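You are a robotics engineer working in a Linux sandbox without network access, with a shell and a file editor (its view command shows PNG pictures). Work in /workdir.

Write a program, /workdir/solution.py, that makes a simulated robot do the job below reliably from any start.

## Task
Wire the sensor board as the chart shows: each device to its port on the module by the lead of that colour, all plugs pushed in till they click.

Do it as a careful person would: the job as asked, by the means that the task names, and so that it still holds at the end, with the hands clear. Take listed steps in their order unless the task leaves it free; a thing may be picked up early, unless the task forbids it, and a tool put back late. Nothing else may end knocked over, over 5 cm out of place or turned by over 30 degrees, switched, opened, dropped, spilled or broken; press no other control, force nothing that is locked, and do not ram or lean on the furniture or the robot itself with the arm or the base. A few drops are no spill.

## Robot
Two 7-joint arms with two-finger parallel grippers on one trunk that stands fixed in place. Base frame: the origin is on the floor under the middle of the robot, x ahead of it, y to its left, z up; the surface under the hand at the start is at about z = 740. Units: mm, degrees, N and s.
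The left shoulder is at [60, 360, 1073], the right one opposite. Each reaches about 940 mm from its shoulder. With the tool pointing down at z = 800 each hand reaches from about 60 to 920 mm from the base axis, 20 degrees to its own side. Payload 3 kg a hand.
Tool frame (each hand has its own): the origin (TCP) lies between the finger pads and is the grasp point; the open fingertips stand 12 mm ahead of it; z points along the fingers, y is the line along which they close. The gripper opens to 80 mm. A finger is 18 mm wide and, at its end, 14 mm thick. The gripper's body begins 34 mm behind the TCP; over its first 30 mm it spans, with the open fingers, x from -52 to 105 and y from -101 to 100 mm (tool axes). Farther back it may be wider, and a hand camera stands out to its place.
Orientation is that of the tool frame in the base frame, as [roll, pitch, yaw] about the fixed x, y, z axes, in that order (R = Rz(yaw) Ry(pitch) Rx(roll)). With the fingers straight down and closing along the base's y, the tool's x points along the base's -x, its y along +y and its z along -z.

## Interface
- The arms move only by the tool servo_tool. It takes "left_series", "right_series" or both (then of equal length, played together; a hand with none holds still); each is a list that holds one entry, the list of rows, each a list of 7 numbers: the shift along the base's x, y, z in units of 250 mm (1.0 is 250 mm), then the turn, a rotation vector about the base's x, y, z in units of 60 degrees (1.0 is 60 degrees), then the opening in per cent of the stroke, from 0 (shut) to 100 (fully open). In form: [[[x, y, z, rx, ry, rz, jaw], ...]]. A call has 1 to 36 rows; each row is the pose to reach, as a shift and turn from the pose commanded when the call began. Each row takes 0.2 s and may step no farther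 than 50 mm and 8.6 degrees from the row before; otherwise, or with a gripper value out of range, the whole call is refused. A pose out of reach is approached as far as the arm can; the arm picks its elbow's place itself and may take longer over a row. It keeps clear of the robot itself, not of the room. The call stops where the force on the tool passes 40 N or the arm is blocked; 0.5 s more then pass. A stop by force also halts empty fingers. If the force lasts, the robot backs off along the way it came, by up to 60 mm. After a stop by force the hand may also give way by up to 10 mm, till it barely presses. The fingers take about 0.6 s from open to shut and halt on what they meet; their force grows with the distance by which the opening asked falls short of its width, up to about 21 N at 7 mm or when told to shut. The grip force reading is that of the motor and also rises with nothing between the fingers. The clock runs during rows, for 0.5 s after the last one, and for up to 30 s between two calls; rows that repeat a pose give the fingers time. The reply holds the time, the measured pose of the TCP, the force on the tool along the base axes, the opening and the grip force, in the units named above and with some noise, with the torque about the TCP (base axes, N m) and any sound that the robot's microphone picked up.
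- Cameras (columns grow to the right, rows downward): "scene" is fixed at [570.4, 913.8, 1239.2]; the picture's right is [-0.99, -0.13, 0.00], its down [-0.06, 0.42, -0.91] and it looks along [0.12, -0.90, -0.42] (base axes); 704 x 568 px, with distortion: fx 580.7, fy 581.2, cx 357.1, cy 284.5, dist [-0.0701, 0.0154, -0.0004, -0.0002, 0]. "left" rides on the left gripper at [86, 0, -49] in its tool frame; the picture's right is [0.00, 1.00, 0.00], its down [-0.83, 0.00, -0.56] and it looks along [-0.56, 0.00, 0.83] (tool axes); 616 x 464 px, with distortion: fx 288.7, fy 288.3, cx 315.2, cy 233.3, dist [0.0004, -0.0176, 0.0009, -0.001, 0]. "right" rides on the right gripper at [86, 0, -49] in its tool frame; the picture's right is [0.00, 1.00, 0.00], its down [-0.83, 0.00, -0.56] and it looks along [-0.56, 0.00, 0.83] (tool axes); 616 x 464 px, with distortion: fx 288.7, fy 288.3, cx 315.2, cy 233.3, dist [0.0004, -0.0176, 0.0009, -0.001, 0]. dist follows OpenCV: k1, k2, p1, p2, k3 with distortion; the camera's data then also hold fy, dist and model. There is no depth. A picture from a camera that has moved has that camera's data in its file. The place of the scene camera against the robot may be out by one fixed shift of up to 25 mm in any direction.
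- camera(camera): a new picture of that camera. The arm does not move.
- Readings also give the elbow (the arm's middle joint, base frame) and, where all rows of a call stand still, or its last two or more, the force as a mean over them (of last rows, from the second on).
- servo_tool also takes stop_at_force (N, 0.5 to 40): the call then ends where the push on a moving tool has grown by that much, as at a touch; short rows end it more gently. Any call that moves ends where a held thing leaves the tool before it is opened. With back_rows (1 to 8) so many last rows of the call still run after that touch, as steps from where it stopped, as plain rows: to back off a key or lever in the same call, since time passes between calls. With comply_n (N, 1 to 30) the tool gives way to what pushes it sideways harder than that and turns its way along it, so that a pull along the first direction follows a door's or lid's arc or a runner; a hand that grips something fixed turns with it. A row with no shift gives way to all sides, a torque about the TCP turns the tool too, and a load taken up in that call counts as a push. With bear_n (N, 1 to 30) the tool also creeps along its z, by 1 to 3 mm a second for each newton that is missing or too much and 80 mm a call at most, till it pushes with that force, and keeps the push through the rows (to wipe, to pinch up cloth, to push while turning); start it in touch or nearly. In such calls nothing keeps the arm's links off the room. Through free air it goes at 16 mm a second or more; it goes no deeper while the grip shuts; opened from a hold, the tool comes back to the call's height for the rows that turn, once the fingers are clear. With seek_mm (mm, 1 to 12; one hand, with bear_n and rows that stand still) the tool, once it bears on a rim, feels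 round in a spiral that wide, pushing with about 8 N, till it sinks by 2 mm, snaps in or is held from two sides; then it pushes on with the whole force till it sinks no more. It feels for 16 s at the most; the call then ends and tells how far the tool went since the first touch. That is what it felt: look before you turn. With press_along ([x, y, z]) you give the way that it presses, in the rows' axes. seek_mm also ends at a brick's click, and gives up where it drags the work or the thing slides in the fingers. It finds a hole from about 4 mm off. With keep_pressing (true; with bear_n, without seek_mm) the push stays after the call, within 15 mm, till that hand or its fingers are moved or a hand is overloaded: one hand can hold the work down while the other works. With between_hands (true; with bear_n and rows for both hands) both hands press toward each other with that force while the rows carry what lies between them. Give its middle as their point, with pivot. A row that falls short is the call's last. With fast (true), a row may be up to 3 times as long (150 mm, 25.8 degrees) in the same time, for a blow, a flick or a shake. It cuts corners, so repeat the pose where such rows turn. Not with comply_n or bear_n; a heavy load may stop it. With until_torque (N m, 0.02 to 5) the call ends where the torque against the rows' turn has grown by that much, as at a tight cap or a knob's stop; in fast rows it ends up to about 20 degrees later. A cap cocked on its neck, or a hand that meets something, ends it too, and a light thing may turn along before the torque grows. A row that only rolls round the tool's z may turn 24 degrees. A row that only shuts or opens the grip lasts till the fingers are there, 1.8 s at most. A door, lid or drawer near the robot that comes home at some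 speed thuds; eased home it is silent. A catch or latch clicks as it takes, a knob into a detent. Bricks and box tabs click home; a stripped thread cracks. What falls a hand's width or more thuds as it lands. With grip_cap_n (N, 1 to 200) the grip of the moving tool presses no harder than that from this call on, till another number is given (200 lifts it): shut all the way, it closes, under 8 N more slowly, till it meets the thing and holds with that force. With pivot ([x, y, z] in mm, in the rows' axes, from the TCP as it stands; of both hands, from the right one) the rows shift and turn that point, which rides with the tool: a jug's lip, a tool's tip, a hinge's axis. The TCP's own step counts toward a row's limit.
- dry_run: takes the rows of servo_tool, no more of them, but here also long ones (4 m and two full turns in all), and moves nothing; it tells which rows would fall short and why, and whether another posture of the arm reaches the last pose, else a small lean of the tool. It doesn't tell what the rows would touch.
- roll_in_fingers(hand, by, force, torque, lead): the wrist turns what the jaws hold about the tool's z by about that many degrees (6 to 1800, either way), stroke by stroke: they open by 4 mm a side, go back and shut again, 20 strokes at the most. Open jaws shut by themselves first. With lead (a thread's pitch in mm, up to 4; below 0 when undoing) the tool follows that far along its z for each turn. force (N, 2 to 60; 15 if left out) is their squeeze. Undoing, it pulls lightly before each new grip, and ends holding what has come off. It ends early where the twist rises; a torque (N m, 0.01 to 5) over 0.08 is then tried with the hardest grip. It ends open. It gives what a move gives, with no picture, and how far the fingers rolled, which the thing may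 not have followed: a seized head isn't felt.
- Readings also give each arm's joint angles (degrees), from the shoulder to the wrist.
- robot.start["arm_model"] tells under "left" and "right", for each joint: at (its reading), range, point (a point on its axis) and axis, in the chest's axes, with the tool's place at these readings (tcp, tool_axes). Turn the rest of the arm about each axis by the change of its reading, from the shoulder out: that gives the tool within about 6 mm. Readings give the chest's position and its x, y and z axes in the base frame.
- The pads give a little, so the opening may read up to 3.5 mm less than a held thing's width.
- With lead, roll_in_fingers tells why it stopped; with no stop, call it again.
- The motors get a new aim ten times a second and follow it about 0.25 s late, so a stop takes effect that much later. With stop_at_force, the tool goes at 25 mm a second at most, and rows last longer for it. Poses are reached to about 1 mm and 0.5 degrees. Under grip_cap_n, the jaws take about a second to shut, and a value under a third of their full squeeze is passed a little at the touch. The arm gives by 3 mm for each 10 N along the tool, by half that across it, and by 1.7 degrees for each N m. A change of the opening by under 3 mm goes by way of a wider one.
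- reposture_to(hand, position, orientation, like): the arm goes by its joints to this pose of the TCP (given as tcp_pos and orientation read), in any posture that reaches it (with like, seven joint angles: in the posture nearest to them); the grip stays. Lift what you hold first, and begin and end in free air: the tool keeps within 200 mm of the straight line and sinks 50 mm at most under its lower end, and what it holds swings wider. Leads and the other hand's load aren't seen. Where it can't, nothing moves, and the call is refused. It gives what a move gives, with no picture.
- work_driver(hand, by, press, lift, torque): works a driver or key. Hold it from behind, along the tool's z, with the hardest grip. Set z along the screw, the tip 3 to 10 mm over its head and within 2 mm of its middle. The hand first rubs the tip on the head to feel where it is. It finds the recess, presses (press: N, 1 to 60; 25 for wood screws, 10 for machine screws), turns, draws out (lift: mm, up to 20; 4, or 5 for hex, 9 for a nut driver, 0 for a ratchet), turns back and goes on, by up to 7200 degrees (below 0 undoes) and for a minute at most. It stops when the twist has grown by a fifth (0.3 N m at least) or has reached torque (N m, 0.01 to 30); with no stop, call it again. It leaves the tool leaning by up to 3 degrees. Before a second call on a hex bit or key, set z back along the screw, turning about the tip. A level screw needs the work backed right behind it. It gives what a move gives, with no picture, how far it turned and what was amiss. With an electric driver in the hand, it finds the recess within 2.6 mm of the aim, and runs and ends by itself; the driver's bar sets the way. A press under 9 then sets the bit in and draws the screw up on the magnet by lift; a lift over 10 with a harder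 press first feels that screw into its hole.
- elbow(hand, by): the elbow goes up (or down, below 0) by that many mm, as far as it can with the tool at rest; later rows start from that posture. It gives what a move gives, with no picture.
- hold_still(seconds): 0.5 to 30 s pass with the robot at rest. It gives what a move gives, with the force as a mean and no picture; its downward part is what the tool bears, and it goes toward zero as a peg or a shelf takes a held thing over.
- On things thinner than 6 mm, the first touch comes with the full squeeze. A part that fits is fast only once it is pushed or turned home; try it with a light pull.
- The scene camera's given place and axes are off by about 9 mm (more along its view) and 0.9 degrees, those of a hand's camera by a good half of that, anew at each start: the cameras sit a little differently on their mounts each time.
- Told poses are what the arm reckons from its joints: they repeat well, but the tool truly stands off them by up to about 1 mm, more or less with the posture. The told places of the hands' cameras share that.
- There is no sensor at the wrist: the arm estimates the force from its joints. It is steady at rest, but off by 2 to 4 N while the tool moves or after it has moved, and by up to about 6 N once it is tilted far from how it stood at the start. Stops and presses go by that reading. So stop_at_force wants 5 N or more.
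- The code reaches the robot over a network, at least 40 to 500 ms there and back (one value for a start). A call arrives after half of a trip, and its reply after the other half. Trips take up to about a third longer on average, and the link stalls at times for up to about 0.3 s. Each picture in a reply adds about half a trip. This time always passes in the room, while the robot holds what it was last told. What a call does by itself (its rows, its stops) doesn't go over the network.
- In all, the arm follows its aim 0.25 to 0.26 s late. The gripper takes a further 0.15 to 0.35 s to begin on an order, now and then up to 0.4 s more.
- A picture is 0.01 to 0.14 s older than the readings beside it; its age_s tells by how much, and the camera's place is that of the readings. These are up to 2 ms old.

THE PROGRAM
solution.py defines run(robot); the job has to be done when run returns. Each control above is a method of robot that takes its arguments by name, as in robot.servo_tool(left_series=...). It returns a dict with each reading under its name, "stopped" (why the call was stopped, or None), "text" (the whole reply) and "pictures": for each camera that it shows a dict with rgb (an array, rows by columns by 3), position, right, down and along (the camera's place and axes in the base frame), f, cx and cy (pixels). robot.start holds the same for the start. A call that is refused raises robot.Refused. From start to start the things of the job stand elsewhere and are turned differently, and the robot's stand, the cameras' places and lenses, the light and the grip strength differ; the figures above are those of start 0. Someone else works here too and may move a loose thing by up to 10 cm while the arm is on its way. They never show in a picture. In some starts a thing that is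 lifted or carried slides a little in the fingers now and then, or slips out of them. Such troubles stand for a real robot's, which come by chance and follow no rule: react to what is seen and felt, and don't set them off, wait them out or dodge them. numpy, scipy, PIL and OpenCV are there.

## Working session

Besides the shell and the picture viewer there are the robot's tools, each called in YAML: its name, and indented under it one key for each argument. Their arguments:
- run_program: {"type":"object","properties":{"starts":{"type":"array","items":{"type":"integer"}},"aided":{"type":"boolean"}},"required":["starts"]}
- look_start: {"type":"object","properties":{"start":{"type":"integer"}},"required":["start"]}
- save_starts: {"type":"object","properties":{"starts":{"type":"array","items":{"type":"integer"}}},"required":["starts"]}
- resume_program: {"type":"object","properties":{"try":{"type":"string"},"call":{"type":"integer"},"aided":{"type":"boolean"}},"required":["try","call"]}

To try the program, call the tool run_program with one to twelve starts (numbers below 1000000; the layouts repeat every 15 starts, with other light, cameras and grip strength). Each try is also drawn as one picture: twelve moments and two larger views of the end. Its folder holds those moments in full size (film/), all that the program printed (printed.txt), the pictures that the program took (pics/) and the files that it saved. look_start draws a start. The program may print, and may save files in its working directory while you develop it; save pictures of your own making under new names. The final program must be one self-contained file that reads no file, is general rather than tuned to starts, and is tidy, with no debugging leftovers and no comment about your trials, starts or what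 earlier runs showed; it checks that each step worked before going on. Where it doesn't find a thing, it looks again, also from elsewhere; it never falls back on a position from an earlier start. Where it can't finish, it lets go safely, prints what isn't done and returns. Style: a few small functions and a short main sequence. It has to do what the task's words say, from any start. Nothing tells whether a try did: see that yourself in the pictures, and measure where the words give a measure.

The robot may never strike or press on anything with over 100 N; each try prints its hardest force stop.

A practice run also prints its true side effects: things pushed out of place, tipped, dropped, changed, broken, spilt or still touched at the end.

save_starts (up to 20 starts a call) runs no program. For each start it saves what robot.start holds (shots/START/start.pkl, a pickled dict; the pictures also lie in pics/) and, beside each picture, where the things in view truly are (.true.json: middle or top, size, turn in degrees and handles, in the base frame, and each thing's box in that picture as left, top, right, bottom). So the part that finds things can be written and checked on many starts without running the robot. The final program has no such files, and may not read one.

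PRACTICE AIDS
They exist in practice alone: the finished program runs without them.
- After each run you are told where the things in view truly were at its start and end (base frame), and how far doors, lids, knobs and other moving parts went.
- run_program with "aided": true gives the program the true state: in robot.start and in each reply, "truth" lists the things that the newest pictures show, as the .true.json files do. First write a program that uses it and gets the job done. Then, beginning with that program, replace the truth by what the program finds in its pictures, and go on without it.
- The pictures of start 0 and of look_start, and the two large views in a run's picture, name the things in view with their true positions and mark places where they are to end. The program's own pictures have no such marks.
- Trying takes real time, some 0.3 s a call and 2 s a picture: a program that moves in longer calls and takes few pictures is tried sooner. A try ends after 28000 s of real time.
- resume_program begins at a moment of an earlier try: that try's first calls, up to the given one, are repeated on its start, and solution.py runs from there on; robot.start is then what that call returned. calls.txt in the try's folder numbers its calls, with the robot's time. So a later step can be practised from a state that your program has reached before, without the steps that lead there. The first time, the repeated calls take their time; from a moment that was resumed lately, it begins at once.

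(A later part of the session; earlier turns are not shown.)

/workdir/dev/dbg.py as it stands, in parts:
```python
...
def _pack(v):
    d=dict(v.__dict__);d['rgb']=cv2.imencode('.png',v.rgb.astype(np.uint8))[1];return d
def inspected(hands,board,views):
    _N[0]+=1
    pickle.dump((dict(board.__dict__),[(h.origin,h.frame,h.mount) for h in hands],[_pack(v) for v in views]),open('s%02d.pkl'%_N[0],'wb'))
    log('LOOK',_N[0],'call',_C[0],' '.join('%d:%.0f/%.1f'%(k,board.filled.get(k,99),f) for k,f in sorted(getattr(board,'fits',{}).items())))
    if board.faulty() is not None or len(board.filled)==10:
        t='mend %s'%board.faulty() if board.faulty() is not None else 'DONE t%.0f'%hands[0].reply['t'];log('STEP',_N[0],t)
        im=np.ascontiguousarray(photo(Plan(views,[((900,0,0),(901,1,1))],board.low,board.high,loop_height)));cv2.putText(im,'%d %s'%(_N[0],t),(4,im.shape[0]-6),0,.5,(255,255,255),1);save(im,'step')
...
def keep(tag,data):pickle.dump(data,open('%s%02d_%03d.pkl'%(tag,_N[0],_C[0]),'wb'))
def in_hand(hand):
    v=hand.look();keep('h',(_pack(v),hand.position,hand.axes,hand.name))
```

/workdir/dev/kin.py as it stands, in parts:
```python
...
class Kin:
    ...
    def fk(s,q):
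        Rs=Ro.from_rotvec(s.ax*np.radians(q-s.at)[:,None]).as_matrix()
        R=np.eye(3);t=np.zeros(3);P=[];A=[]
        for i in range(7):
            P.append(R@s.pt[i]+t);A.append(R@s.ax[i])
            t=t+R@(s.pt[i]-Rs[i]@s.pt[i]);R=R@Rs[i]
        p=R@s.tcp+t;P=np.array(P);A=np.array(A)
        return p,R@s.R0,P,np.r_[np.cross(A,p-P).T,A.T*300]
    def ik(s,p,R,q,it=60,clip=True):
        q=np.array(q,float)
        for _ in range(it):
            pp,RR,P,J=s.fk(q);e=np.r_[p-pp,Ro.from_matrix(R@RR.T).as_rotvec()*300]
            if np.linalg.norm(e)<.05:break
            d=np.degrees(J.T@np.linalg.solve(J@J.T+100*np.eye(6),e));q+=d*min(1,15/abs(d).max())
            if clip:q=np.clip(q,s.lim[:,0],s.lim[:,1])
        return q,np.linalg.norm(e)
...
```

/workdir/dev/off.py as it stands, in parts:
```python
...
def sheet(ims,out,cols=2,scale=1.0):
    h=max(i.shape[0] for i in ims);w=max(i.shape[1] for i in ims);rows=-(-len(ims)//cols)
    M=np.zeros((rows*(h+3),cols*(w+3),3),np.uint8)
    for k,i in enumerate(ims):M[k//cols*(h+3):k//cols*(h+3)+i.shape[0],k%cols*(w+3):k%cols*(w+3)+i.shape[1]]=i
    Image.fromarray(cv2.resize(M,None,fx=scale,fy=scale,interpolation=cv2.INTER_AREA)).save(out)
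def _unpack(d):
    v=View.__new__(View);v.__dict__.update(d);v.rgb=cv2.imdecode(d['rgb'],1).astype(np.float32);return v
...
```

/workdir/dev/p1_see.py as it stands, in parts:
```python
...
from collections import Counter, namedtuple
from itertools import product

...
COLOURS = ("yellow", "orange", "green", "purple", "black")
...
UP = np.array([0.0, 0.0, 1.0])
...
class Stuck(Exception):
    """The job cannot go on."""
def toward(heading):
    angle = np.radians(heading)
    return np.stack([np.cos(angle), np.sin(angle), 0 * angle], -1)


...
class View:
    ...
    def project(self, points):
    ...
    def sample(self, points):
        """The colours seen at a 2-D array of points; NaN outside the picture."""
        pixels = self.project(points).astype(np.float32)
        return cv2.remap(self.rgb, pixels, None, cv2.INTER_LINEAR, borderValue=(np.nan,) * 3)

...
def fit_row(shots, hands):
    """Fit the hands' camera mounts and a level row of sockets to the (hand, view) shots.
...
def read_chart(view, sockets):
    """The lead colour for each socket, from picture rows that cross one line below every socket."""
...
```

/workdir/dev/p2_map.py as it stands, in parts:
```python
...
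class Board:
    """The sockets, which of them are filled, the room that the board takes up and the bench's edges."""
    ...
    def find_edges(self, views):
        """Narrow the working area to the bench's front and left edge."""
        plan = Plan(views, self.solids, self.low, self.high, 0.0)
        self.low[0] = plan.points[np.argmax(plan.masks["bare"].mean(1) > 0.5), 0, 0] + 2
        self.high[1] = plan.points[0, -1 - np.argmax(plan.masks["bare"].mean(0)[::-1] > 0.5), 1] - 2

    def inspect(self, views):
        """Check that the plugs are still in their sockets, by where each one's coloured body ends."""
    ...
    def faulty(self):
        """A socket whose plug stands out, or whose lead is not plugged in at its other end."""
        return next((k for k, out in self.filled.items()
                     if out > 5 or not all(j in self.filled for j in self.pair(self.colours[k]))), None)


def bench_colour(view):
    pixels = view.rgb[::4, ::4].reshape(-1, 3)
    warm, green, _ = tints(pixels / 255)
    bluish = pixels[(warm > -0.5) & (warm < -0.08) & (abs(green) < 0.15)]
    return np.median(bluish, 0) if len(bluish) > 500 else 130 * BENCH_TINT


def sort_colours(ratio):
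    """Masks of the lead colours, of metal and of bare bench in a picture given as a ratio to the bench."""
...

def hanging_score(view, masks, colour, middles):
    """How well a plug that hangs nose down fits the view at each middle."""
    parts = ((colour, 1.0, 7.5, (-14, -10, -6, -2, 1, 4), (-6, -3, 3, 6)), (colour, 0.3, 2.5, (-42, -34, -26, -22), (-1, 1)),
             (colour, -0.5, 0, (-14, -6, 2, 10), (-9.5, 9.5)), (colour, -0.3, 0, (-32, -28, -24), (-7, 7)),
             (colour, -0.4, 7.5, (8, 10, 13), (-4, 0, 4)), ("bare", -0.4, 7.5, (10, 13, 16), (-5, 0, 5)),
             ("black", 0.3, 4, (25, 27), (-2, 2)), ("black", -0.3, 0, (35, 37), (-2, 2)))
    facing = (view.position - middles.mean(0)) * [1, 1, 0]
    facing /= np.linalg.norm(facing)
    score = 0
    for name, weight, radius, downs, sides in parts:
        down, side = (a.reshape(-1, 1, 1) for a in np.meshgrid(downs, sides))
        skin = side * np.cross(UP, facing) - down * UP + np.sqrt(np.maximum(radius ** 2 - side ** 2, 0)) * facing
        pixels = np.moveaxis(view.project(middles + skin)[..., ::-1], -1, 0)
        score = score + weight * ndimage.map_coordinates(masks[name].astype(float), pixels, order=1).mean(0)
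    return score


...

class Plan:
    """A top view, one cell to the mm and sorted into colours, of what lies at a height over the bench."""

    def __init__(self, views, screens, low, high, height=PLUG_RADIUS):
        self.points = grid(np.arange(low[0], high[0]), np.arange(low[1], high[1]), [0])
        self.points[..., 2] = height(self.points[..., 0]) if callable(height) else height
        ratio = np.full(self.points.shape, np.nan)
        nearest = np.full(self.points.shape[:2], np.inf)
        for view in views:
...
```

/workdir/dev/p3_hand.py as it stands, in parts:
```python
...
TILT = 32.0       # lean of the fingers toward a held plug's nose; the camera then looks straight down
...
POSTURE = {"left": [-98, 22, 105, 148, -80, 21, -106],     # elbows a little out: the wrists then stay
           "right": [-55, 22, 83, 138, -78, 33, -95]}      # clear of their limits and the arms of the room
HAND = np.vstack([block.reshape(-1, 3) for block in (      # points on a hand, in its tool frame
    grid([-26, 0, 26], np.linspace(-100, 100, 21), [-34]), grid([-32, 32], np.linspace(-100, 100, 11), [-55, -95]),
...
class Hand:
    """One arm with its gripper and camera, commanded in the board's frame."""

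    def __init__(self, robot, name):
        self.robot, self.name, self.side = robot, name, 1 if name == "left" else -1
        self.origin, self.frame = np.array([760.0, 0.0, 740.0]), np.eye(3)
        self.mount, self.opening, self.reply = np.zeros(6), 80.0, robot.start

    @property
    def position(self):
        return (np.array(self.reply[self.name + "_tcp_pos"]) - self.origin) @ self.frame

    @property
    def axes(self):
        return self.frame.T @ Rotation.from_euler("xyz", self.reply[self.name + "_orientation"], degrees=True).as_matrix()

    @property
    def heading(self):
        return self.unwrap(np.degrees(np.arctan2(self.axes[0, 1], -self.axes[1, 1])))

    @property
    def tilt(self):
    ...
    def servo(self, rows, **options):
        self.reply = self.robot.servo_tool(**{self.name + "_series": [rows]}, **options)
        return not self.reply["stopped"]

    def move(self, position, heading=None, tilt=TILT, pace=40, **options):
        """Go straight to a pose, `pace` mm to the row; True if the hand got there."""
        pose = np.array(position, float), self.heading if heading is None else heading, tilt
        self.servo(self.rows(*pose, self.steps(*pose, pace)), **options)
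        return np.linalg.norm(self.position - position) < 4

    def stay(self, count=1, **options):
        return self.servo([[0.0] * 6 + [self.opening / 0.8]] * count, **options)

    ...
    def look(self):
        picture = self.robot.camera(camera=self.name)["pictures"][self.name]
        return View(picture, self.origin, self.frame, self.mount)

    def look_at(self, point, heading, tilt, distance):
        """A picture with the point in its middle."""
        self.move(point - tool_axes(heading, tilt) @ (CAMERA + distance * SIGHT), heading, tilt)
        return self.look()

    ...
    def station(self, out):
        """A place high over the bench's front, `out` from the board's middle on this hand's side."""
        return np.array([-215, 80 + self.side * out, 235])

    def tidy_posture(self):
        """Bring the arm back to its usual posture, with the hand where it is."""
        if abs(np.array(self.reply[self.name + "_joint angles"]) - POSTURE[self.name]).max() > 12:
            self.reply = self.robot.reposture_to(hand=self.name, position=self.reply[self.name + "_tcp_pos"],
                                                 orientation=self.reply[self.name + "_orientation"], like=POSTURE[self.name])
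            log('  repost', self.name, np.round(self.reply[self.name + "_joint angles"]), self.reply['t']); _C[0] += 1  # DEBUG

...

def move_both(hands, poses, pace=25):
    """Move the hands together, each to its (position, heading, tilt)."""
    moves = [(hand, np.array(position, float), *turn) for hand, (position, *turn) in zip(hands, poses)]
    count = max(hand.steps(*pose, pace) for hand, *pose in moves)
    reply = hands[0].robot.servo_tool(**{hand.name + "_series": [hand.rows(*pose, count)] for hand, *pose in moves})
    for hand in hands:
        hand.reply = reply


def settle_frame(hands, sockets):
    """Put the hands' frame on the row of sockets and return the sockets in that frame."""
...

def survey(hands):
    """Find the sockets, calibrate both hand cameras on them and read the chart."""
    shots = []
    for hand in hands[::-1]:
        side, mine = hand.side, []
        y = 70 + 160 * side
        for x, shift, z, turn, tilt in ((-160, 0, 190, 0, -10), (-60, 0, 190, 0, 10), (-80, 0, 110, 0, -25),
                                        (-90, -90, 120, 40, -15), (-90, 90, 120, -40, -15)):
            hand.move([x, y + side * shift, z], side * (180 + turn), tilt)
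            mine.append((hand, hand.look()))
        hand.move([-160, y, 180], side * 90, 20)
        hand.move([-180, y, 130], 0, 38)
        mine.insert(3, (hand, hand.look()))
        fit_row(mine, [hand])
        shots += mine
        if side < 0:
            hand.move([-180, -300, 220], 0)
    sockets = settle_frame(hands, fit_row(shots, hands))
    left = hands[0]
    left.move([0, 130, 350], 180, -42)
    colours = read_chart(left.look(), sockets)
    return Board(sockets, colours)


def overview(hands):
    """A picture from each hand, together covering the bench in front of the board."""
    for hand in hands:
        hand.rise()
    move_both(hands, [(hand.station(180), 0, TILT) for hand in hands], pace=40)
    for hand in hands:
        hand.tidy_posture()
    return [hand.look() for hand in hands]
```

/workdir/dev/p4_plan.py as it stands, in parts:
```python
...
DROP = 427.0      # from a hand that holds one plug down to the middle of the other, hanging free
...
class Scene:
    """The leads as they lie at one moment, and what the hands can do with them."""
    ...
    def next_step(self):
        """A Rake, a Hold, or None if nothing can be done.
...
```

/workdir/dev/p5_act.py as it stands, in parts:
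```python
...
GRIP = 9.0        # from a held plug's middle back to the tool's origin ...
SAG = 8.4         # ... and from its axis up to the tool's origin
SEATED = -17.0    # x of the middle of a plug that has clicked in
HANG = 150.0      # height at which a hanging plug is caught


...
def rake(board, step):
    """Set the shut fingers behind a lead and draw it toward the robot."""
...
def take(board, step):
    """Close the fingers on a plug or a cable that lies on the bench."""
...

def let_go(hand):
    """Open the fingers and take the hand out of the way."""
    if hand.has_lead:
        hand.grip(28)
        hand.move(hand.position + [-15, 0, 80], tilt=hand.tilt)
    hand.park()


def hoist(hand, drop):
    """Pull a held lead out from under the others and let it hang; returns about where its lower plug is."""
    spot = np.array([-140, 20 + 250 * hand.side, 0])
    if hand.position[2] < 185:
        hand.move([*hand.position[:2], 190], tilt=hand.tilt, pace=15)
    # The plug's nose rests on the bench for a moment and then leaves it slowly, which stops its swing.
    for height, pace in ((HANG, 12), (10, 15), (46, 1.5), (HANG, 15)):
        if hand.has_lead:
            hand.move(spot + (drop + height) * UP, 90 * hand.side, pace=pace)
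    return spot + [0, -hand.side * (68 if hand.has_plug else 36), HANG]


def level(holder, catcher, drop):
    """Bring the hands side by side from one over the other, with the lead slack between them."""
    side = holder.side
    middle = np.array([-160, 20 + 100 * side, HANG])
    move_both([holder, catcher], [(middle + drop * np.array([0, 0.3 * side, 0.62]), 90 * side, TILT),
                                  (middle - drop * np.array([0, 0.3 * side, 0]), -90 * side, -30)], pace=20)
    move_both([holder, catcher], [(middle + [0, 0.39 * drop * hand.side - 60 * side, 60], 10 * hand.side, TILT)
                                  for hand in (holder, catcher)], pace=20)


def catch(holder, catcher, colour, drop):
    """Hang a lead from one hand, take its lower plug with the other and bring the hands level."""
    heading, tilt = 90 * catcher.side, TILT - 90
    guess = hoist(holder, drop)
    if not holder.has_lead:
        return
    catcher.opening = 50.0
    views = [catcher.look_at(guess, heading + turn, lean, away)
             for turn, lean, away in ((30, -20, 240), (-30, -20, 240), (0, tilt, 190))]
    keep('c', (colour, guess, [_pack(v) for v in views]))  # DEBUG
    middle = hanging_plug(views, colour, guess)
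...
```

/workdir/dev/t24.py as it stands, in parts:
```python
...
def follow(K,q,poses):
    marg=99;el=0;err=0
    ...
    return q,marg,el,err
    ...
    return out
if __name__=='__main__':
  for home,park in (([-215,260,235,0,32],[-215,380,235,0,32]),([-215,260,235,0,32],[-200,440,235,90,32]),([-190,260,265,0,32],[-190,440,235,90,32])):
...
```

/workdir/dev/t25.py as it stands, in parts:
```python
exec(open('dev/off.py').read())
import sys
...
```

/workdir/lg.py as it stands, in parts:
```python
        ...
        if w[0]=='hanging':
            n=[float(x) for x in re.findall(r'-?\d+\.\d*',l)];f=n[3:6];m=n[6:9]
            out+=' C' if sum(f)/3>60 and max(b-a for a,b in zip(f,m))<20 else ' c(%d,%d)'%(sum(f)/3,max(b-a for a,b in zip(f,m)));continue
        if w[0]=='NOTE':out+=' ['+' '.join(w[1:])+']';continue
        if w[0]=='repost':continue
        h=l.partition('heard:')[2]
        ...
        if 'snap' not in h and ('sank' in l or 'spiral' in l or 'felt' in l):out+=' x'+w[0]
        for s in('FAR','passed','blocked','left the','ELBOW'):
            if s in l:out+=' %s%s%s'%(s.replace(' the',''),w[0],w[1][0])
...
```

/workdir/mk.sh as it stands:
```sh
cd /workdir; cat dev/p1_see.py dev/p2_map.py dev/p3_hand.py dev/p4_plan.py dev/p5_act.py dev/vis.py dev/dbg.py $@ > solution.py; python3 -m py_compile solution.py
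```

```bash
cd /workdir; rm -rf dev_old3; cp -r dev dev_old3; python3 - <<'E'
s=open('dev/p2_map.py').read()
a=s.index('def hanging_score');b=s.index('class Plan:')
s=s[:a]+'''def unit(vectors):
    return vectors / np.linalg.norm(vectors, axis=-1, keepdims=True)


def hanging_score(view, masks, colour, poses):
    """How well a hanging plug fits the view at each pose: its middle, and the slope of its axis in x and y."""
    parts = ((colour, 1.0, 7.5, (-14, -10, -6, -2, 1, 4), (-6, -3, 3, 6)), (colour, 0.3, 2.5, (-36, -31, -26, -22), (-1, 1)),
             (colour, -0.5, 0, (-14, -6, 2, 10), (-9.5, 9.5)), (colour, -0.3, 0, (-34, -30, -26), (-6, 6)),
             (colour, -0.4, 7.5, (8, 10, 13), (-4, 0, 4)), ("bare", -0.4, 7.5, (10, 13, 16), (-5, 0, 5)),
             ("black", 0.3, 4, (25, 27), (-2.5, 2.5)), ("black", -0.3, 0, (35, 37), (-2, 2)),
             ("black", -0.2, 0, (26, 29), (-6, 6)))
    middles, axes = poses[:, :3], unit(np.c_[poses[:, 3:], -np.ones(len(poses))])
    across = unit(np.cross(axes, view.position - middles))
    score = 0
    for name, weight, radius, downs, sides in parts:
        down, side = (a.reshape(-1, 1, 1) for a in np.meshgrid(downs, sides))
        skin = down * axes + side * across + np.sqrt(np.maximum(radius ** 2 - side ** 2, 0)) * np.cross(across, axes)
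        pixels = view.project(middles + skin).astype(np.float32)
        score = score + weight * cv2.remap(masks[name].astype(np.float32), pixels, None, cv2.INTER_LINEAR).mean(0)
    return score


def hanging_plug(views, colour, guess):
    """The middle and the axis of a plug that hangs near a point; None unless all views show it there."""
    masks = [sort_colours(view.rgb / bench_colour(view)) for view in views]
    random = np.random.default_rng(0)
    poses = np.r_[guess, 0, 0] + random.uniform(-1, 1, (30000, 5)) * [55, 55, 45, 0.25, 0.25]
    for spread in np.geomspace(3, 0.4, 10):
        scores = np.array([hanging_score(view, mask, colour, poses) for view, mask in zip(views, masks)])
        best = np.argsort(-scores.sum(0))[:100]
        pose, fits = poses[best].mean(0), scores[:, best].mean(1)
        poses = np.repeat(poses[best], 20, 0) + spread * random.normal(size=(2000, 5)) * [1, 1, 1, 0.04, 0.04]
    log('  hanging', colour, pose[:3], np.degrees(np.arctan(pose[3:])), np.round(fits * 100))  # DEBUG
    if fits.mean() > 0.6 and fits.min() > 0.3:
        return pose[:3], unit(np.r_[pose[3:], -1])


'''+s[b:]
open('dev/p2_map.py','w').write(s)
E
cat > dev/t23.py <<'E'
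exec(open('dev/off.py').read())
import sys
LAST=[]
def log(*a):LAST[:]=a
def strips(f):
    c,g,vs=pickle.load(open(f,'rb'));o=[];vs=[_unpack(d) for d in vs]
    r=hanging_plug(vs,c,g);m=LAST[2];ax=unit(np.r_[np.tan(np.radians(LAST[3])),-1])
    for v in vs:
        a=unit(np.cross(ax,v.position-m))
        P=m+np.arange(-55,45,.6)[:,None,None]*ax+np.arange(-18,18,.6)[None,:,None]*a
        im=np.nan_to_num(v.sample(P)).astype(np.uint8).copy();im[::6,30]=(255,0,0);im[92,::4]=(255,0,0);o.append(im)
    im=np.hstack(o);cv2.putText(im,f.split('start')[1].replace('.pkl','')+' %d,%d'%tuple(LAST[3]),(1,10),0,.4,(255,255,255),1)
    cv2.putText(im,'%d %d %d'%tuple(LAST[4])+('' if r else ' NO'),(1,163),0,.4,(255,255,255),1);return im
if __name__=='__main__':
    fs=sum((sorted(glob.glob('runs/'+p)) for p in sys.argv[1:]),[])
    sheet([strips(f) for f in fs],'v/a.png',8,1)
E
time python3 dev/t23.py '018_start0/c0[4589]*' '018_start0/c1*' '018_start0/c2*' '018_start6/c0[3467]*'
```

```text
real	0m20.641s
user	0m18.956s
sys	0m2.096s
```

View /workdir/v/a.png

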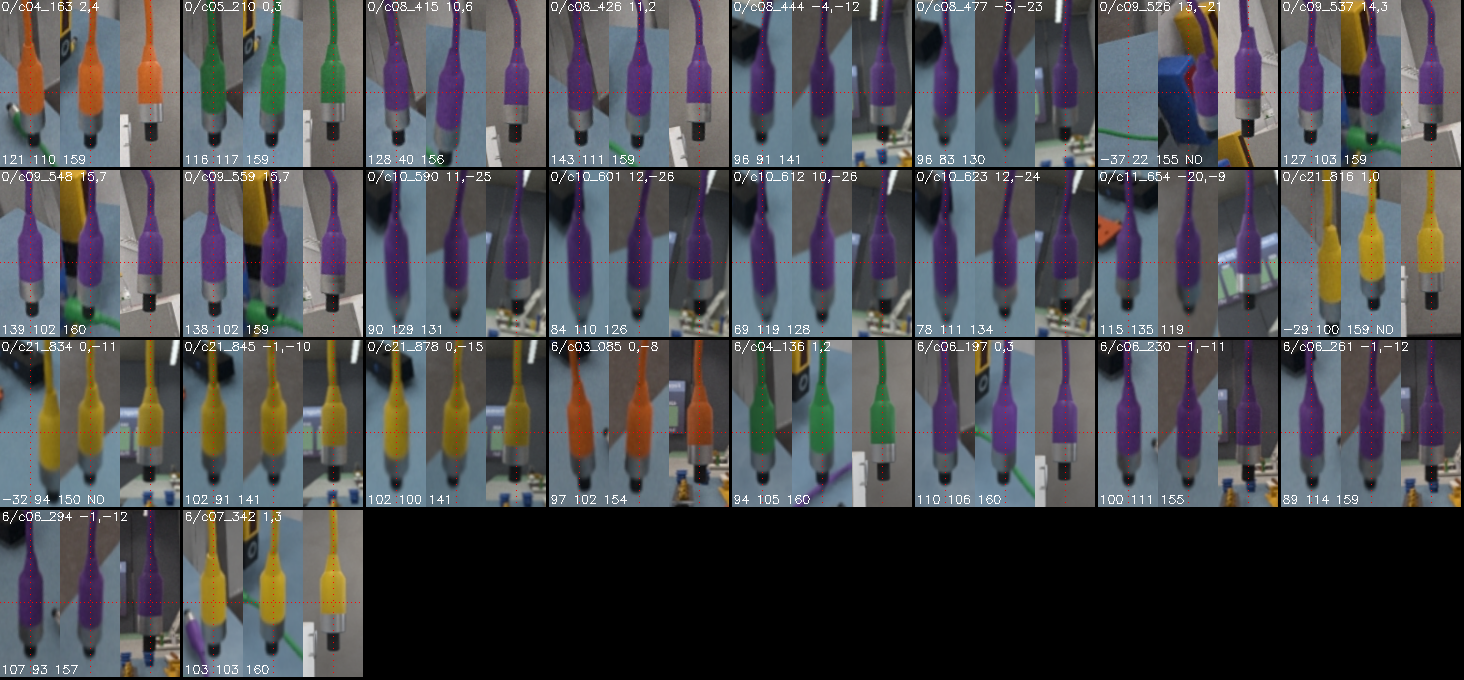

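```bash
cd /workdir; python3 - <<'E'
s=open('dev/p3_hand.py').read()
a=s.index('    def tidy_posture');b=s.index('def move_both')
s=s[:a]+'''    def take_posture(self, joints):
        """Change the arm's posture, with the hand where it is; the old one stays if the robot finds no way."""
        with suppress(self.robot.Refused):
            self.reply = self.robot.reposture_to(hand=self.name, position=self.reply[self.name + "_tcp_pos"],
                                                 orientation=self.reply[self.name + "_orientation"], like=joints)
            _C[0] += 1; log('  repost', self.name, np.round(self.joints), np.round(self.position), self.gap)  # DEBUG

    def tidy_posture(self):
        if abs(self.joints - POSTURE[self.name]).max() > 12:
            self.take_posture(POSTURE[self.name])

    def reach_posture(self):
        """Turn the elbow outward if it has swung in, where the arm could not push toward the board."""
        if self.joints[1] < 15:
            self.take_posture(REACHING)

    def park(self):
        """Stand aside, out of the other hand's way."""
        self.rise()
        if self.side * (self.station(180) - self.position)[1] > 100:
            self.move(self.station(180), 0)
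            self.tidy_posture()
        aside = self.station(315 - 15 * self.side)
        if np.linalg.norm(self.position - aside) > 10:
            self.move(aside, 0)


'''+s[b:]
s=s.replace('''    @property
    def gap(self):''','''    @property
    def joints(self):
        return np.array(self.reply[self.name + "_joint angles"])

    @property
    def gap(self):''')
s=s.replace('''HAND = np.vstack''','''REACHING = [-65, 36, 76, 134, -95, 33, -98]
HAND = np.vstack''')
a=s.index('def survey');b=s.index('def overview')
s=s[:a]+'''def find_sockets(hands, offset):
    """Look at the board from several sides with each hand, and calibrate both cameras on its sockets."""
    shots = []
    for hand in hands[::-1]:
        side, mine = hand.side, []
        y = 70 + 160 * side + offset
        for x, shift, z, turn, tilt in ((-160, 0, 190, 0, -10), (-60, 0, 190, 0, 10), (-80, 0, 110, 0, -25),
                                        (-90, -90, 120, 40, -15), (-90, 90, 120, -40, -15)):
            hand.move([x, y + side * shift, z], side * (180 + turn), tilt)
            mine.append((hand, hand.look()))
        hand.move([-160, y, 180], side * 90, 20)
        hand.move([-180, y, 130], 0, 38)
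        mine.insert(3, (hand, hand.look()))
        fit_row(mine, [hand])
        shots += mine
        if side < 0:
            hand.move([-180, -300, 220], 0)
    return fit_row(shots, hands)


def survey(hands):
    """The board, once the sockets that were found agree with the lines on the chart."""
    left = hands[0]
    for offset in (0, 25, -25):
        sockets = find_sockets(hands, offset)
        if len(sockets) == 2 * len(COLOURS):
            sockets = settle_frame(hands, sockets)
            for place in ([0, 130, 350], [-20, 100, 330], [10, 160, 370]):
                left.move(place, 180, -42)
                colours = read_chart(left.look(), sockets)
                log('NOTE chart', len(sockets), colours and ''.join(c[0] for c in colours))  # DEBUG
                if colours:
                    return Board(sockets, colours)
        log('NOTE sockets', len(sockets))  # DEBUG
        left.park()
    raise Stuck("the sockets and the chart could not be made out")


'''+s[b:]
open('dev/p3_hand.py','w').write(s)
s=open('dev/p1_see.py').read()
s=s.replace("from itertools import product","from contextlib import suppress\nfrom itertools import product")
open('dev/p1_see.py','w').write(s)

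s=open('dev/p5_act.py').read()
s=s.replace('''HANG = 150.0      # height at which a hanging plug is caught
''','''VIEW = 90.0       # height at which a hanging plug is looked at, with the bench behind it ...
HANG = 170.0      # ... and at which it is caught
''')
s=s[:s.index('def let_go')]+'''def let_go(hand):
    """Set down what the hand holds and draw the fingers away from it."""
    if hand.has_lead:
        if hand.position[2] > 300:
            hand.move([-160, 60 - 40 * hand.side, 470], 90 * hand.side, pace=15)
            hand.move([-160, 60 + 300 * hand.side, 60], pace=15)
        elif hand.position[2] > 100:
            hand.move([-160, hand.position[1], 70], pace=15)
        hand.grip(28)
        hand.move(hand.position + [-15, 0, 80], tilt=hand.tilt)


def hoist(hand, drop):
    """Pull a held lead out from under the others and let it hang; returns about where its lower plug is."""
    spot = np.array([-135, 20 + 250 * hand.side, 0])
    if hand.position[2] < 185:
        hand.move([*hand.position[:2], 190], tilt=hand.tilt, pace=15)
    # The plug's nose rests on the bench for a moment and then leaves it slowly, which stops its swing.
    for height, pace in ((150, 12), (10, 15), (46, 1.5), (VIEW, 6)):
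        if hand.has_lead:
            hand.move(spot + (drop + height) * UP, 90 * hand.side, pace=pace)
    return spot + [0, -hand.side * (68 if hand.has_plug else 36), VIEW]


def find_hanging(hand, colour, guess):
    """The middle and the axis of a hanging plug, from three sides."""
    for turns in ((160, 115, 70), (75, 110, 155)):
        views = [hand.look_at(guess, hand.side * turn, -17, 250) for turn in turns]
        keep('c', (colour, guess, [_pack(v) for v in views]))  # DEBUG
        found = hanging_plug(views, colour, guess)
        if found:
            return found


def level(holder, catcher, drop):
    """Bring the hands side by side from one over the other, with the lead slack between them."""
    side = holder.side
    middle = np.array([-160, 20 + 100 * side, HANG])
    move_both([holder, catcher], [(middle + drop * np.array([0, 0.3 * side, 0.62]), 90 * side, TILT),
                                  (middle - drop * np.array([0, 0.3 * side, 0]), -90 * side, -30)], pace=20)
    move_both([holder, catcher], [(middle + [0, 0.39 * drop * hand.side - 60 * side, 20], 10 * hand.side, TILT)
                                  for hand in (holder, catcher)], pace=20)


def catch(holder, catcher, colour, drop):
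    """Hang a lead from one hand, take its lower plug with the other and bring the hands level."""
    guess = hoist(holder, drop)
    catcher.opening = 50.0
    found = holder.has_lead and find_hanging(catcher, colour, guess)
    if not found:
        return
    (middle, axis), heading = found, 90 * catcher.side
    rise = (HANG - middle[2]) * UP
    holder.move(holder.position + rise, pace=8)
    lean = np.clip(np.arctan2(axis @ toward(heading), -axis[2]), -0.3, 0.3)
    away, tilt = np.cos(lean) * toward(heading) + np.sin(lean) * UP, TILT - 90 + np.degrees(lean)
    if holder.has_lead and all(catcher.move(middle + rise - GRIP * axis + back * away, heading, tilt, pace)
                               for back, pace in ((60, 25), (SAG, 12))):
        catcher.grip(0)
    if catcher.has_plug:
        level(holder, catcher, drop)
    else:
        catcher.grip(50)
        catcher.move(catcher.position + 90 * away, tilt=catcher.tilt)


def clicked(hand):
    return "snap" in hand.reply["text"].partition("heard")[2]


def rock_home(hand, socket):
    """Press on a plug that binds in its socket, and rock it up and down."""
    _, y, z = socket + SAG * UP - hand.position
    hand.servo([[0, y / 250, (z + lift) / 250, 0, 0, 0, 0] for lift in (0, 0, -1.5, -3, -3, -1, 1, 3, 3, 1, 0, 0)],
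               bear_n=20, press_along=[1, 0, 0])


def plug_in(hand, board, k):
    """Push the held plug into a socket until it clicks, and let go of it either way."""
    socket = board.sockets[k]
    hand.move(socket + [-100, 0, 70], 0, pace=25)
    in_hand(hand)  # DEBUG
    for lift in (0, -3, 3):
        if not hand.has_plug or not hand.move(socket + [-57, 0, SAG + lift], 0, pace=15):
            break
        hand.move(socket + [-44, 0, SAG + lift], 0, pace=4, stop_at_force=8)
        hand.stay(4, bear_n=15, seek_mm=5, press_along=[1, 0, 0])
        short = SEATED - GRIP - hand.position[0]
        if not clicked(hand) and -2 < short < 8:
            rock_home(hand, socket)
        if clicked(hand):
            board.filled[k] = 0
        if clicked(hand) or short < -2:     # past the seat without a click, the plug has slid in the fingers
            break
    if k not in board.filled:
        hand.move(socket + [-90, 0, SAG], 0, pace=8)
    let_go(hand)


def plug_both(hands, board, colour):
    """Plug in the two held ends of a lead, the one farther from the board's middle first."""
    ys = board.sockets[:, 1]
    (first, j), (second, k) = sorted(zip(hands, board.pair(colour)), key=lambda job: -abs(ys[job[1]] - ys.mean()))
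    move_both([first, second], [([-170, ys[j], 170], 0, TILT),
                                ([-170, ys[j] + 280 * second.side, 170], 10 * second.side, TILT)])
    first.reach_posture()
    if first.has_plug and second.has_plug:
        plug_in(first, board, j)
    if j in board.filled and second.has_plug:
        first.park()
        plug_in(second, board, k)


def wire(hands, board, colour, drop):
    """With a lead in one hand, get a plug into each hand and plug both in; a plug that is lost is caught again."""
    for _ in range(4):
        catcher, holder = sorted(hands, key=lambda hand: (hand.has_plug, hand.has_lead))
        if not holder.has_lead or any(k in board.filled for k in board.pair(colour)):
            break
        let_go(catcher)
        catcher.park()
        catch(holder, catcher, colour, DROP if holder.has_plug else drop)
        if holder.has_plug and catcher.has_plug:
            plug_both(hands, board, colour)
    free(hands)


def free(hands):
    """Leave both hands empty."""
    other, holder = sorted(hands, key=lambda hand: hand.has_lead)
    if holder.has_lead:
        let_go(other)
        other.park()
        let_go(holder)


def mend(hands, board, k):
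    """Take a plug out of its socket, and plug it in again or, if its other end is loose, wire the whole lead anew."""
    pair = board.pair(board.colours[k])
    hand = hands[pair.index(k)]
    hands[1 - pair.index(k)].park()
    hand.opening = 28.0
    grip = board.sockets[k] + [SEATED - GRIP - max(board.filled.pop(k) - 2, 0), 0, SAG]
    hand.move(grip + [-140, 0, 120], 0)
    hand.reach_posture()
    if hand.move(grip + [-15, 0, 50], 0) and hand.move(grip, pace=5, stop_at_force=8):
        hand.grip(0)
    hand.move(hand.position + [-45, 0, 0], pace=5)
    if any(j in board.filled for j in pair):
        plug_in(hand, board, k)
    else:
        wire(hands, board, board.colours[k], DROP)


def work(hands, board):
    """Look, take one step and look again, until a look shows every plug in its socket."""
    for _ in range(40):
        views = overview(hands)
        board.inspect(views)
        inspected(hands, board, views)  # DEBUG
        if board.faulty() is not None:
            mend(hands, board, board.faulty())
            continue
        if len(board.filled) == len(board.sockets):
            return
        step = Scene(hands, board, views).next_step()
        if step is None:
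            raise Stuck("no loose lead can be reached")
        board.tried.append(step.point)
        hands[1 - hands.index(step.hand)].park()
        if isinstance(step, Rake):
            rake(board, step)
        else:
            take(board, step)
            wire(hands, board, step.colour, step.drop)
    raise Stuck("too many attempts failed")


def run(robot):
    hands, board = [Hand(robot, "left"), Hand(robot, "right")], None
    try:
        board = survey(hands)
        board.find_edges(overview(hands))
        work(hands, board)
    except (Stuck, robot.Refused) as reason:
        with suppress(robot.Refused):
            free(hands)
            overview(hands)
        left = [colour for colour in COLOURS if not (board and all(k in board.filled for k in board.pair(colour)))]
        print(f"Not done ({reason}); leads not wired: {', '.join(left)}")
'''
open('dev/p5_act.py','w').write(s)
s=open('lg.py').read()
a=s.index("            n=[float");b=s.index("        if w[0]=='NOTE'")
s=s[:a]+'''            n=[float(x) for x in re.findall(r'-?\\d+\\.\\d*',l)];f=n[5:8]
            out+=' %s(%d,%d|%d,%d)'%('C' if sum(f)/3>60 and min(f)>30 else 'c',sum(f)/3,min(f),n[3],n[4]);continue
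'''+s[b:]
s=s.replace("if w[0]=='repost':continue","if w[0]=='repost':out+=' R'*(float(w[-1])<16 and float(w[-1])>5);continue")
s=s.replace("for s in('FAR','passed','blocked','left the','ELBOW'):","if 'ELBOW' in l and 'ELBOW' not in out.split('\\n')[-1]:out+=' '+w[-1]+'@'+w[0]\n        for s in('FAR','passed','blocked','left the'):")
open('lg.py','w').write(s)
E
cat > dev/t26.py <<'E'
import sys;sys.path.insert(0,'dev')
from t24 import *
def view(g,h,t=-17,d=250):return [*(np.array(g)-axes(h,t)@(np.array([86,0,-49])+d*np.array([-.56,0,.83]))),h,t]
for n,s,home,q0 in(('left',1,[-215,380,235,0,32],[-113,22,100,149,-76,13,-126]),('right',-1,[-215,-250,235,0,32],[-55,22,83,138,-78,33,-95])):
    K=Kin(n);q,_=K.ik(O+home[:3],axes(*home[3:]),q0);g=[-135,20-250*s+68*s,90]
    P=[home]+[view(g,s*t) for t in(160,115,70)]+[[-135,g[1]+60*s,179,90*s,-58],[-135,g[1]+8*s,179,90*s,-73],[-160,20-100*s+128*s,170,90*s,-30],[-160,20-40*s+166*s,190,10*s,32]]
    for a,b in zip(P,P[1:]):
        q,m,el,e=follow(K,q,[a,b]);print(n[0],np.array(b),q,int(m),K.fk(q)[2][3],'%.0f'%e)
E
python3 dev/t26.py; sh mk.sh
```

```text
l [-227. -128.  226.  160.  -17.] [-82. -39. 123. 106.  37.  40.   5.] 25 [  98.  120. 1291.] 0
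l [-176.  -73.  226.  115.  -17.] [-105.  -30.  139.  105.   41.   42.  -53.] 25 [ 166.  168. 1315.] 0
l [-101.  -70.  226.   70.  -17.] [-127.  -43.  150.   78.   40.   66.  -97.] 13 [ 253.  171. 1257.] 0
l [-135 -102  179   90  -58] [-135.  -37.  164.   98.   92.   53. -123.] 0 [ 256.  196. 1276.] 1
l [-135 -154  179   90  -73] [-134.  -44.  164.   92.  109.   62. -132.] 0 [ 269.  178. 1246.] 0
l [-160   48  170   90  -30] [-122.  -27.  145.  115.   64.   47. -110.] 1 [ 208.  212. 1324.] 0
l [-160  146  190   10   32] [ -98.  -24.  122.  137.   -3.    5. -137.] 20 [ 152.  204. 1345.] 0
r [-227.  168.  226. -160.  -17.] [ 16.  34.  38.  98. -41.  45.  54.] 29 [ 268. -246. 1297.] 0
r [-176.  113.  226. -115.  -17.] [ -5.  41.  53.  99. -37.  42.  -3.] 57 [ 310. -314. 1279.] 0
r [-101.  110.  226.  -70.  -17.] [ -1.  61.  60.  70. -36.  67. -59.] 38 [ 357. -295. 1192.] 0
r [-135  142  179  -90  -58] [-19.  78.  70.  98. -31.  17. -56.] 21 [ 383. -388. 1113.] 0
r [-135  194  179  -90  -73] [-15.  95.  78.  91. -30.  14. -68.] 4 [ 384. -360. 1031.] 0
r [-160   -8  170  -90  -30] [-32.  52.  64. 115. -33.  31. -46.] 10 [ 328. -439. 1242.] 0
r [-160 -106  190  -10   32] [-32.  28.  61. 125. -83.  39. -82.] 48 [ 255. -397. 1332.] 0
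```

run_program:
  starts: [15,18,22,23,24,28]

```text
start 15: the program ran to its end; ended at 1758 s after 733 calls; force stops 0; side effects: none; picture: runs/019_start15/film.png
truly, at the start (base frame, mm): yellow lead middle [762.0, 215.0, 743.0]; yellow plug middle [797.0, 444.0, 747.0], turned 158.0 degrees; yellow plug middle [708.0, -11.0, 747.0], turned 155.0 degrees; green lead middle [557.0, 108.0, 743.0]; green plug middle [560.0, 340.0, 747.0], turned 166.0 degrees; green plug middle [553.0, -124.0, 747.0], turned 165.0 degrees; purple lead middle [758.0, 74.0, 744.0]; purple plug middle [727.0, 304.0, 747.0], turned 13.0 degrees; purple plug middle [756.0, -158.0, 747.0], turned 179.0 degrees; orange lead middle [601.0, 20.0, 743.0]; orange plug middle [601.0, 252.0, 747.0], turned 155.0 degrees; orange plug middle [599.0, -213.0, 747.0], turned 167.0 degrees; black lead middle [647.0, 84.0, 743.0]; black plug middle [660.0, 316.0, 747.0], turned 164.0 degrees; black plug middle [633.0, -148.0, 747.0], turned 162.0 degrees
truly, at the end (base frame, mm): yellow lead middle [642.0, 243.0, 767.0]; yellow plug middle [748.0, 375.0, 790.0], turned -90.0 degrees; yellow plug middle [747.0, 108.0, 790.0], turned -91.0 degrees; green lead middle [629.0, 225.0, 762.0]; green plug middle [747.0, 303.0, 790.0], turned 100.0 degrees; green plug middle [748.0, 150.0, 790.0], turned -107.0 degrees; purple lead middle [639.0, 106.0, 766.0]; purple plug middle [747.0, 231.0, 789.0], turned -88.0 degrees; purple plug middle [747.0, -18.0, 790.0], turned -90.0 degrees; orange lead middle [634.0, -41.0, 764.0]; orange plug middle [747.0, 65.0, 790.0], turned 149.0 degrees; orange plug middle [747.0, -145.0, 790.0], turned 84.0 degrees; black lead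 middle [632.0, -155.0, 765.0]; black plug middle [747.0, -60.0, 790.0], turned 91.0 degrees; black plug middle [747.0, -220.0, 789.0], turned -26.0 degrees

start 18: the program ran to its end; ended at 971 s after 487 calls; force stops 0; side effects: none; picture: runs/019_start18/film.png
truly, at the start (base frame, mm): yellow lead middle [718.0, 119.0, 745.0]; yellow plug middle [749.0, 339.0, 747.0], turned -179.0 degrees; yellow plug middle [574.0, -32.0, 748.0], turned -77.0 degrees; green lead middle [550.0, 85.0, 743.0]; green plug middle [541.0, 318.0, 747.0], turned 168.0 degrees; green plug middle [556.0, -147.0, 747.0], turned 170.0 degrees; purple lead middle [639.0, 111.0, 743.0]; purple plug middle [640.0, 344.0, 747.0], turned 149.0 degrees; purple plug middle [636.0, -121.0, 747.0], turned 168.0 degrees; orange lead middle [595.0, 27.0, 743.0]; orange plug middle [591.0, 259.0, 747.0], turned 153.0 degrees; orange plug middle [598.0, -206.0, 747.0], turned 170.0 degrees; black lead middle [731.0, -34.0, 743.0]; black plug middle [723.0, 199.0, 747.0], turned 165.0 degrees; black plug middle [737.0, -266.0, 747.0], turned 165.0 degrees; thumb nut middle [610.0, -495.0, 753.0], turned -90.0 degrees
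truly, at the end (base frame, mm): yellow lead middle [645.0, 245.0, 767.0]; yellow plug middle [747.0, 108.0, 790.0], turned -94.0 degrees; yellow plug middle [748.0, 375.0, 790.0], turned -86.0 degrees; green lead middle [629.0, 222.0, 761.0]; green plug middle [748.0, 303.0, 790.0], turned -87.0 degrees; green plug middle [748.0, 150.0, 790.0], turned 56.0 degrees; purple lead middle [640.0, 104.0, 765.0]; purple plug middle [747.0, 231.0, 791.0], turned 130.0 degrees; purple plug middle [747.0, -18.0, 790.0], turned 63.0 degrees; orange lead middle [634.0, -42.0, 763.0]; orange plug middle [747.0, 66.0, 790.0], turned 84.0 degrees; orange plug middle [747.0, -145.0, 790.0], turned -164.0 degrees; black lead middle [628.0, -142.0, 765.0]; black plug middle [747.0, -60.0, 790.0], turned -91.0 degrees; black plug middle [747.0, -220.0, 790.0], turned -90.0 degrees

start 22: the program ran to its end; ended at 5740 s after 2832 calls; force stops 1, the hardest at 56 N; side effects: none; picture: runs/019_start22/film.png
truly, at the start (base frame, mm): yellow lead middle [714.0, 158.0, 743.0]; yellow plug middle [681.0, 388.0, 747.0], turned 163.0 degrees; yellow plug middle [746.0, -72.0, 747.0], turned 176.0 degrees; green lead middle [573.0, 137.0, 743.0]; green plug middle [594.0, 368.0, 747.0], turned 162.0 degrees; green plug middle [550.0, -95.0, 747.0], turned 160.0 degrees; purple lead middle [639.0, 134.0, 743.0]; purple plug middle [633.0, 367.0, 747.0], turned 157.0 degrees; purple plug middle [643.0, -98.0, 747.0], turned 169.0 degrees; orange lead middle [599.0, -62.0, 743.0]; orange plug middle [609.0, 171.0, 747.0], turned 153.0 degrees; orange plug middle [587.0, -294.0, 747.0], turned 165.0 degrees; black lead middle [763.0, -33.0, 743.0]; black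 plug middle [750.0, 199.0, 747.0], turned 170.0 degrees; black plug middle [775.0, -265.0, 747.0], turned 169.0 degrees; thumb nut middle [610.0, -495.0, 753.0], turned -90.0 degrees
truly, at the end (base frame, mm): yellow lead middle [636.0, 148.0, 743.0]; yellow plug middle [687.0, 366.0, 748.0], turned 19.0 degrees; yellow plug middle [683.0, -71.0, 748.0], turned 176.0 degrees; green lead middle [628.0, 226.0, 762.0]; green plug middle [747.0, 303.0, 789.0], turned -47.0 degrees; green plug middle [747.0, 149.0, 789.0], turned 117.0 degrees; purple lead middle [640.0, 105.0, 762.0]; purple plug middle [747.0, 231.0, 789.0], turned 64.0 degrees; purple plug middle [747.0, -18.0, 790.0], turned 134.0 degrees; orange lead middle [635.0, -52.0, 765.0]; orange plug middle [747.0, 66.0, 790.0], turned 88.0 degrees; orange plug middle [746.0, -145.0, 790.0], turned 85.0 degrees; black lead middle [518.0, -157.0, 740.0]; black plug middle [634.0, -36.0, 748.0], turned 138.0 degrees; black plug middle [606.0, -216.0, 748.0], turned 139.0 degrees
Not done (too many attempts failed); leads not wired: yellow, black

start 23: the program ran to its end; ended at 2843 s after 1395 calls; force stops 0; side effects: none; picture: runs/019_start23/film.png
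truly, at the start (base frame, mm): yellow lead middle [754.0, 160.0, 743.0]; yellow plug middle [759.0, 392.0, 747.0], turned 154.0 degrees; yellow plug middle [748.0, -73.0, 747.0], turned 166.0 degrees; green lead middle [558.0, 119.0, 743.0]; green plug middle [545.0, 352.0, 747.0], turned 170.0 degrees; green plug middle [569.0, -113.0, 747.0], turned 169.0 degrees; purple lead middle [643.0, 133.0, 743.0]; purple plug middle [664.0, 365.0, 747.0], turned 147.0 degrees; purple plug middle [621.0, -98.0, 747.0], turned 163.0 degrees; orange lead middle [719.0, 79.0, 743.0]; orange plug middle [721.0, 311.0, 747.0], turned 152.0 degrees; orange plug middle [715.0, -154.0, 747.0], turned -80.0 degrees; black lead middle [702.0, -34.0, 743.0]; black plug middle [665.0, 195.0, 747.0], turned 172.0 degrees; black plug middle [743.0, -263.0, 747.0], turned 174.0 degrees
truly, at the end (base frame, mm): yellow lead middle [641.0, 242.0, 768.0]; yellow plug middle [747.0, 375.0, 790.0], turned -92.0 degrees; yellow plug middle [747.0, 108.0, 789.0], turned -101.0 degrees; green lead middle [629.0, 222.0, 762.0]; green plug middle [747.0, 303.0, 789.0], turned -15.0 degrees; green plug middle [747.0, 150.0, 790.0], turned -91.0 degrees; purple lead middle [640.0, 103.0, 763.0]; purple plug middle [747.0, 230.0, 790.0], turned -172.0 degrees; purple plug middle [747.0, -18.0, 790.0], turned -135.0 degrees; orange lead middle [640.0, -27.0, 764.0]; orange plug middle [747.0, 66.0, 790.0], turned -91.0 degrees; orange plug middle [747.0, -145.0, 789.0], turned -85.0 degrees; black lead middle [499.0, -109.0, 726.0]; black plug middle [599.0, -258.0, 750.0], turned -121.0 degrees; black plug middle [592.0, 19.0, 752.0], turned -103.0 degrees
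Not done (too many attempts failed); leads not wired: black

start 24: the program ran to its end; ended at 3141 s after 1466 calls; force stops 9, the hardest at 53 N; side effects: none; picture: runs/019_start24/film.png
truly, at the start (base frame, mm): yellow lead middle [757.0, 5.0, 743.0]; yellow plug middle [755.0, 237.0, 747.0], turned 156.0 degrees; yellow plug middle [758.0, -228.0, 747.0], turned 168.0 degrees; green lead middle [559.0, 155.0, 743.0]; green plug middle [549.0, 387.0, 747.0], turned 169.0 degrees; green plug middle [567.0, -77.0, 747.0], turned 168.0 degrees; purple lead middle [648.0, 130.0, 743.0]; purple plug middle [674.0, 361.0, 747.0], turned 145.0 degrees; purple plug middle [620.0, -101.0, 747.0], turned 159.0 degrees; orange lead middle [590.0, -53.0, 743.0]; orange plug middle [587.0, 180.0, 747.0], turned 146.0 degrees; orange plug middle [591.0, -285.0, 747.0], turned 168.0 degrees; black lead middle [634.0, 150.0, 745.0]; black plug middle [617.0, 380.0, 747.0], turned -2.0 degrees; black plug middle [678.0, -78.0, 747.0], turned -165.0 degrees
truly, at the end (base frame, mm): yellow lead middle [643.0, 242.0, 771.0]; yellow plug middle [748.0, 375.0, 790.0], turned 89.0 degrees; yellow plug middle [747.0, 108.0, 790.0], turned 88.0 degrees; green lead middle [630.0, 241.0, 766.0]; green plug middle [747.0, 303.0, 790.0], turned 91.0 degrees; green plug middle [747.0, 149.0, 789.0], turned 100.0 degrees; purple lead middle [643.0, 104.0, 762.0]; purple plug middle [747.0, 230.0, 789.0], turned 90.0 degrees; purple plug middle [747.0, -18.0, 791.0], turned 89.0 degrees; orange lead middle [636.0, -35.0, 760.0]; orange plug middle [747.0, 66.0, 790.0], turned 86.0 degrees; orange plug middle [747.0, -145.0, 790.0], turned 127.0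 degrees; black lead middle [634.0, -142.0, 763.0]; black plug middle [747.0, -60.0, 791.0], turned 88.0 degrees; black plug middle [747.0, -220.0, 789.0], turned 87.0 degrees

start 28: the program ran to its end; ended at 4144 s after 2064 calls; force stops 1, the hardest at 40 N; side effects: none; picture: runs/019_start28/film.png
truly, at the start (base frame, mm): yellow lead middle [730.0, 175.0, 743.0]; yellow plug middle [749.0, 406.0, 747.0], turned 160.0 degrees; yellow plug middle [716.0, -56.0, 747.0], turned 168.0 degrees; green lead middle [627.0, 178.0, 743.0]; green plug middle [680.0, 404.0, 747.0], turned 161.0 degrees; green plug middle [556.0, -43.0, 747.0], turned 148.0 degrees; purple lead middle [735.0, 94.0, 744.0]; purple plug middle [719.0, 326.0, 747.0], turned 0.0 degrees; purple plug middle [751.0, -138.0, 747.0], turned -174.0 degrees; orange lead middle [607.0, -33.0, 744.0]; orange plug middle [581.0, 197.0, 747.0], turned 9.0 degrees; orange plug middle [595.0, -264.0, 747.0], turned 173.0 degrees; black lead middle [765.0, -75.0, 743.0]; black plug middle [742.0, 156.0, 747.0], turned 169.0 degrees; black plug middle [794.0, -306.0, 747.0], turned 169.0 degrees
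truly, at the end (base frame, mm): yellow lead middle [642.0, 241.0, 769.0]; yellow plug middle [748.0, 375.0, 790.0], turned -88.0 degrees; yellow plug middle [747.0, 108.0, 789.0], turned -141.0 degrees; green lead middle [634.0, 212.0, 762.0]; green plug middle [747.0, 303.0, 789.0], turned -92.0 degrees; green plug middle [747.0, 149.0, 789.0], turned -89.0 degrees; purple lead middle [642.0, 107.0, 765.0]; purple plug middle [747.0, 231.0, 789.0], turned 91.0 degrees; purple plug middle [747.0, -18.0, 790.0], turned 89.0 degrees; orange lead middle [633.0, -35.0, 762.0]; orange plug middle [747.0, 66.0, 790.0], turned -87.0 degrees; orange plug middle [746.0, -145.0, 789.0], turned -95.0 degrees; black lead middle [499.0, -98.0, 719.0]; black plug middle [591.0, -262.0, 748.0], turned -108.0 degrees; black plug middle [580.0, 53.0, 748.0], turned -89.0 degrees
Not done (too many attempts failed); leads not wired: black
```

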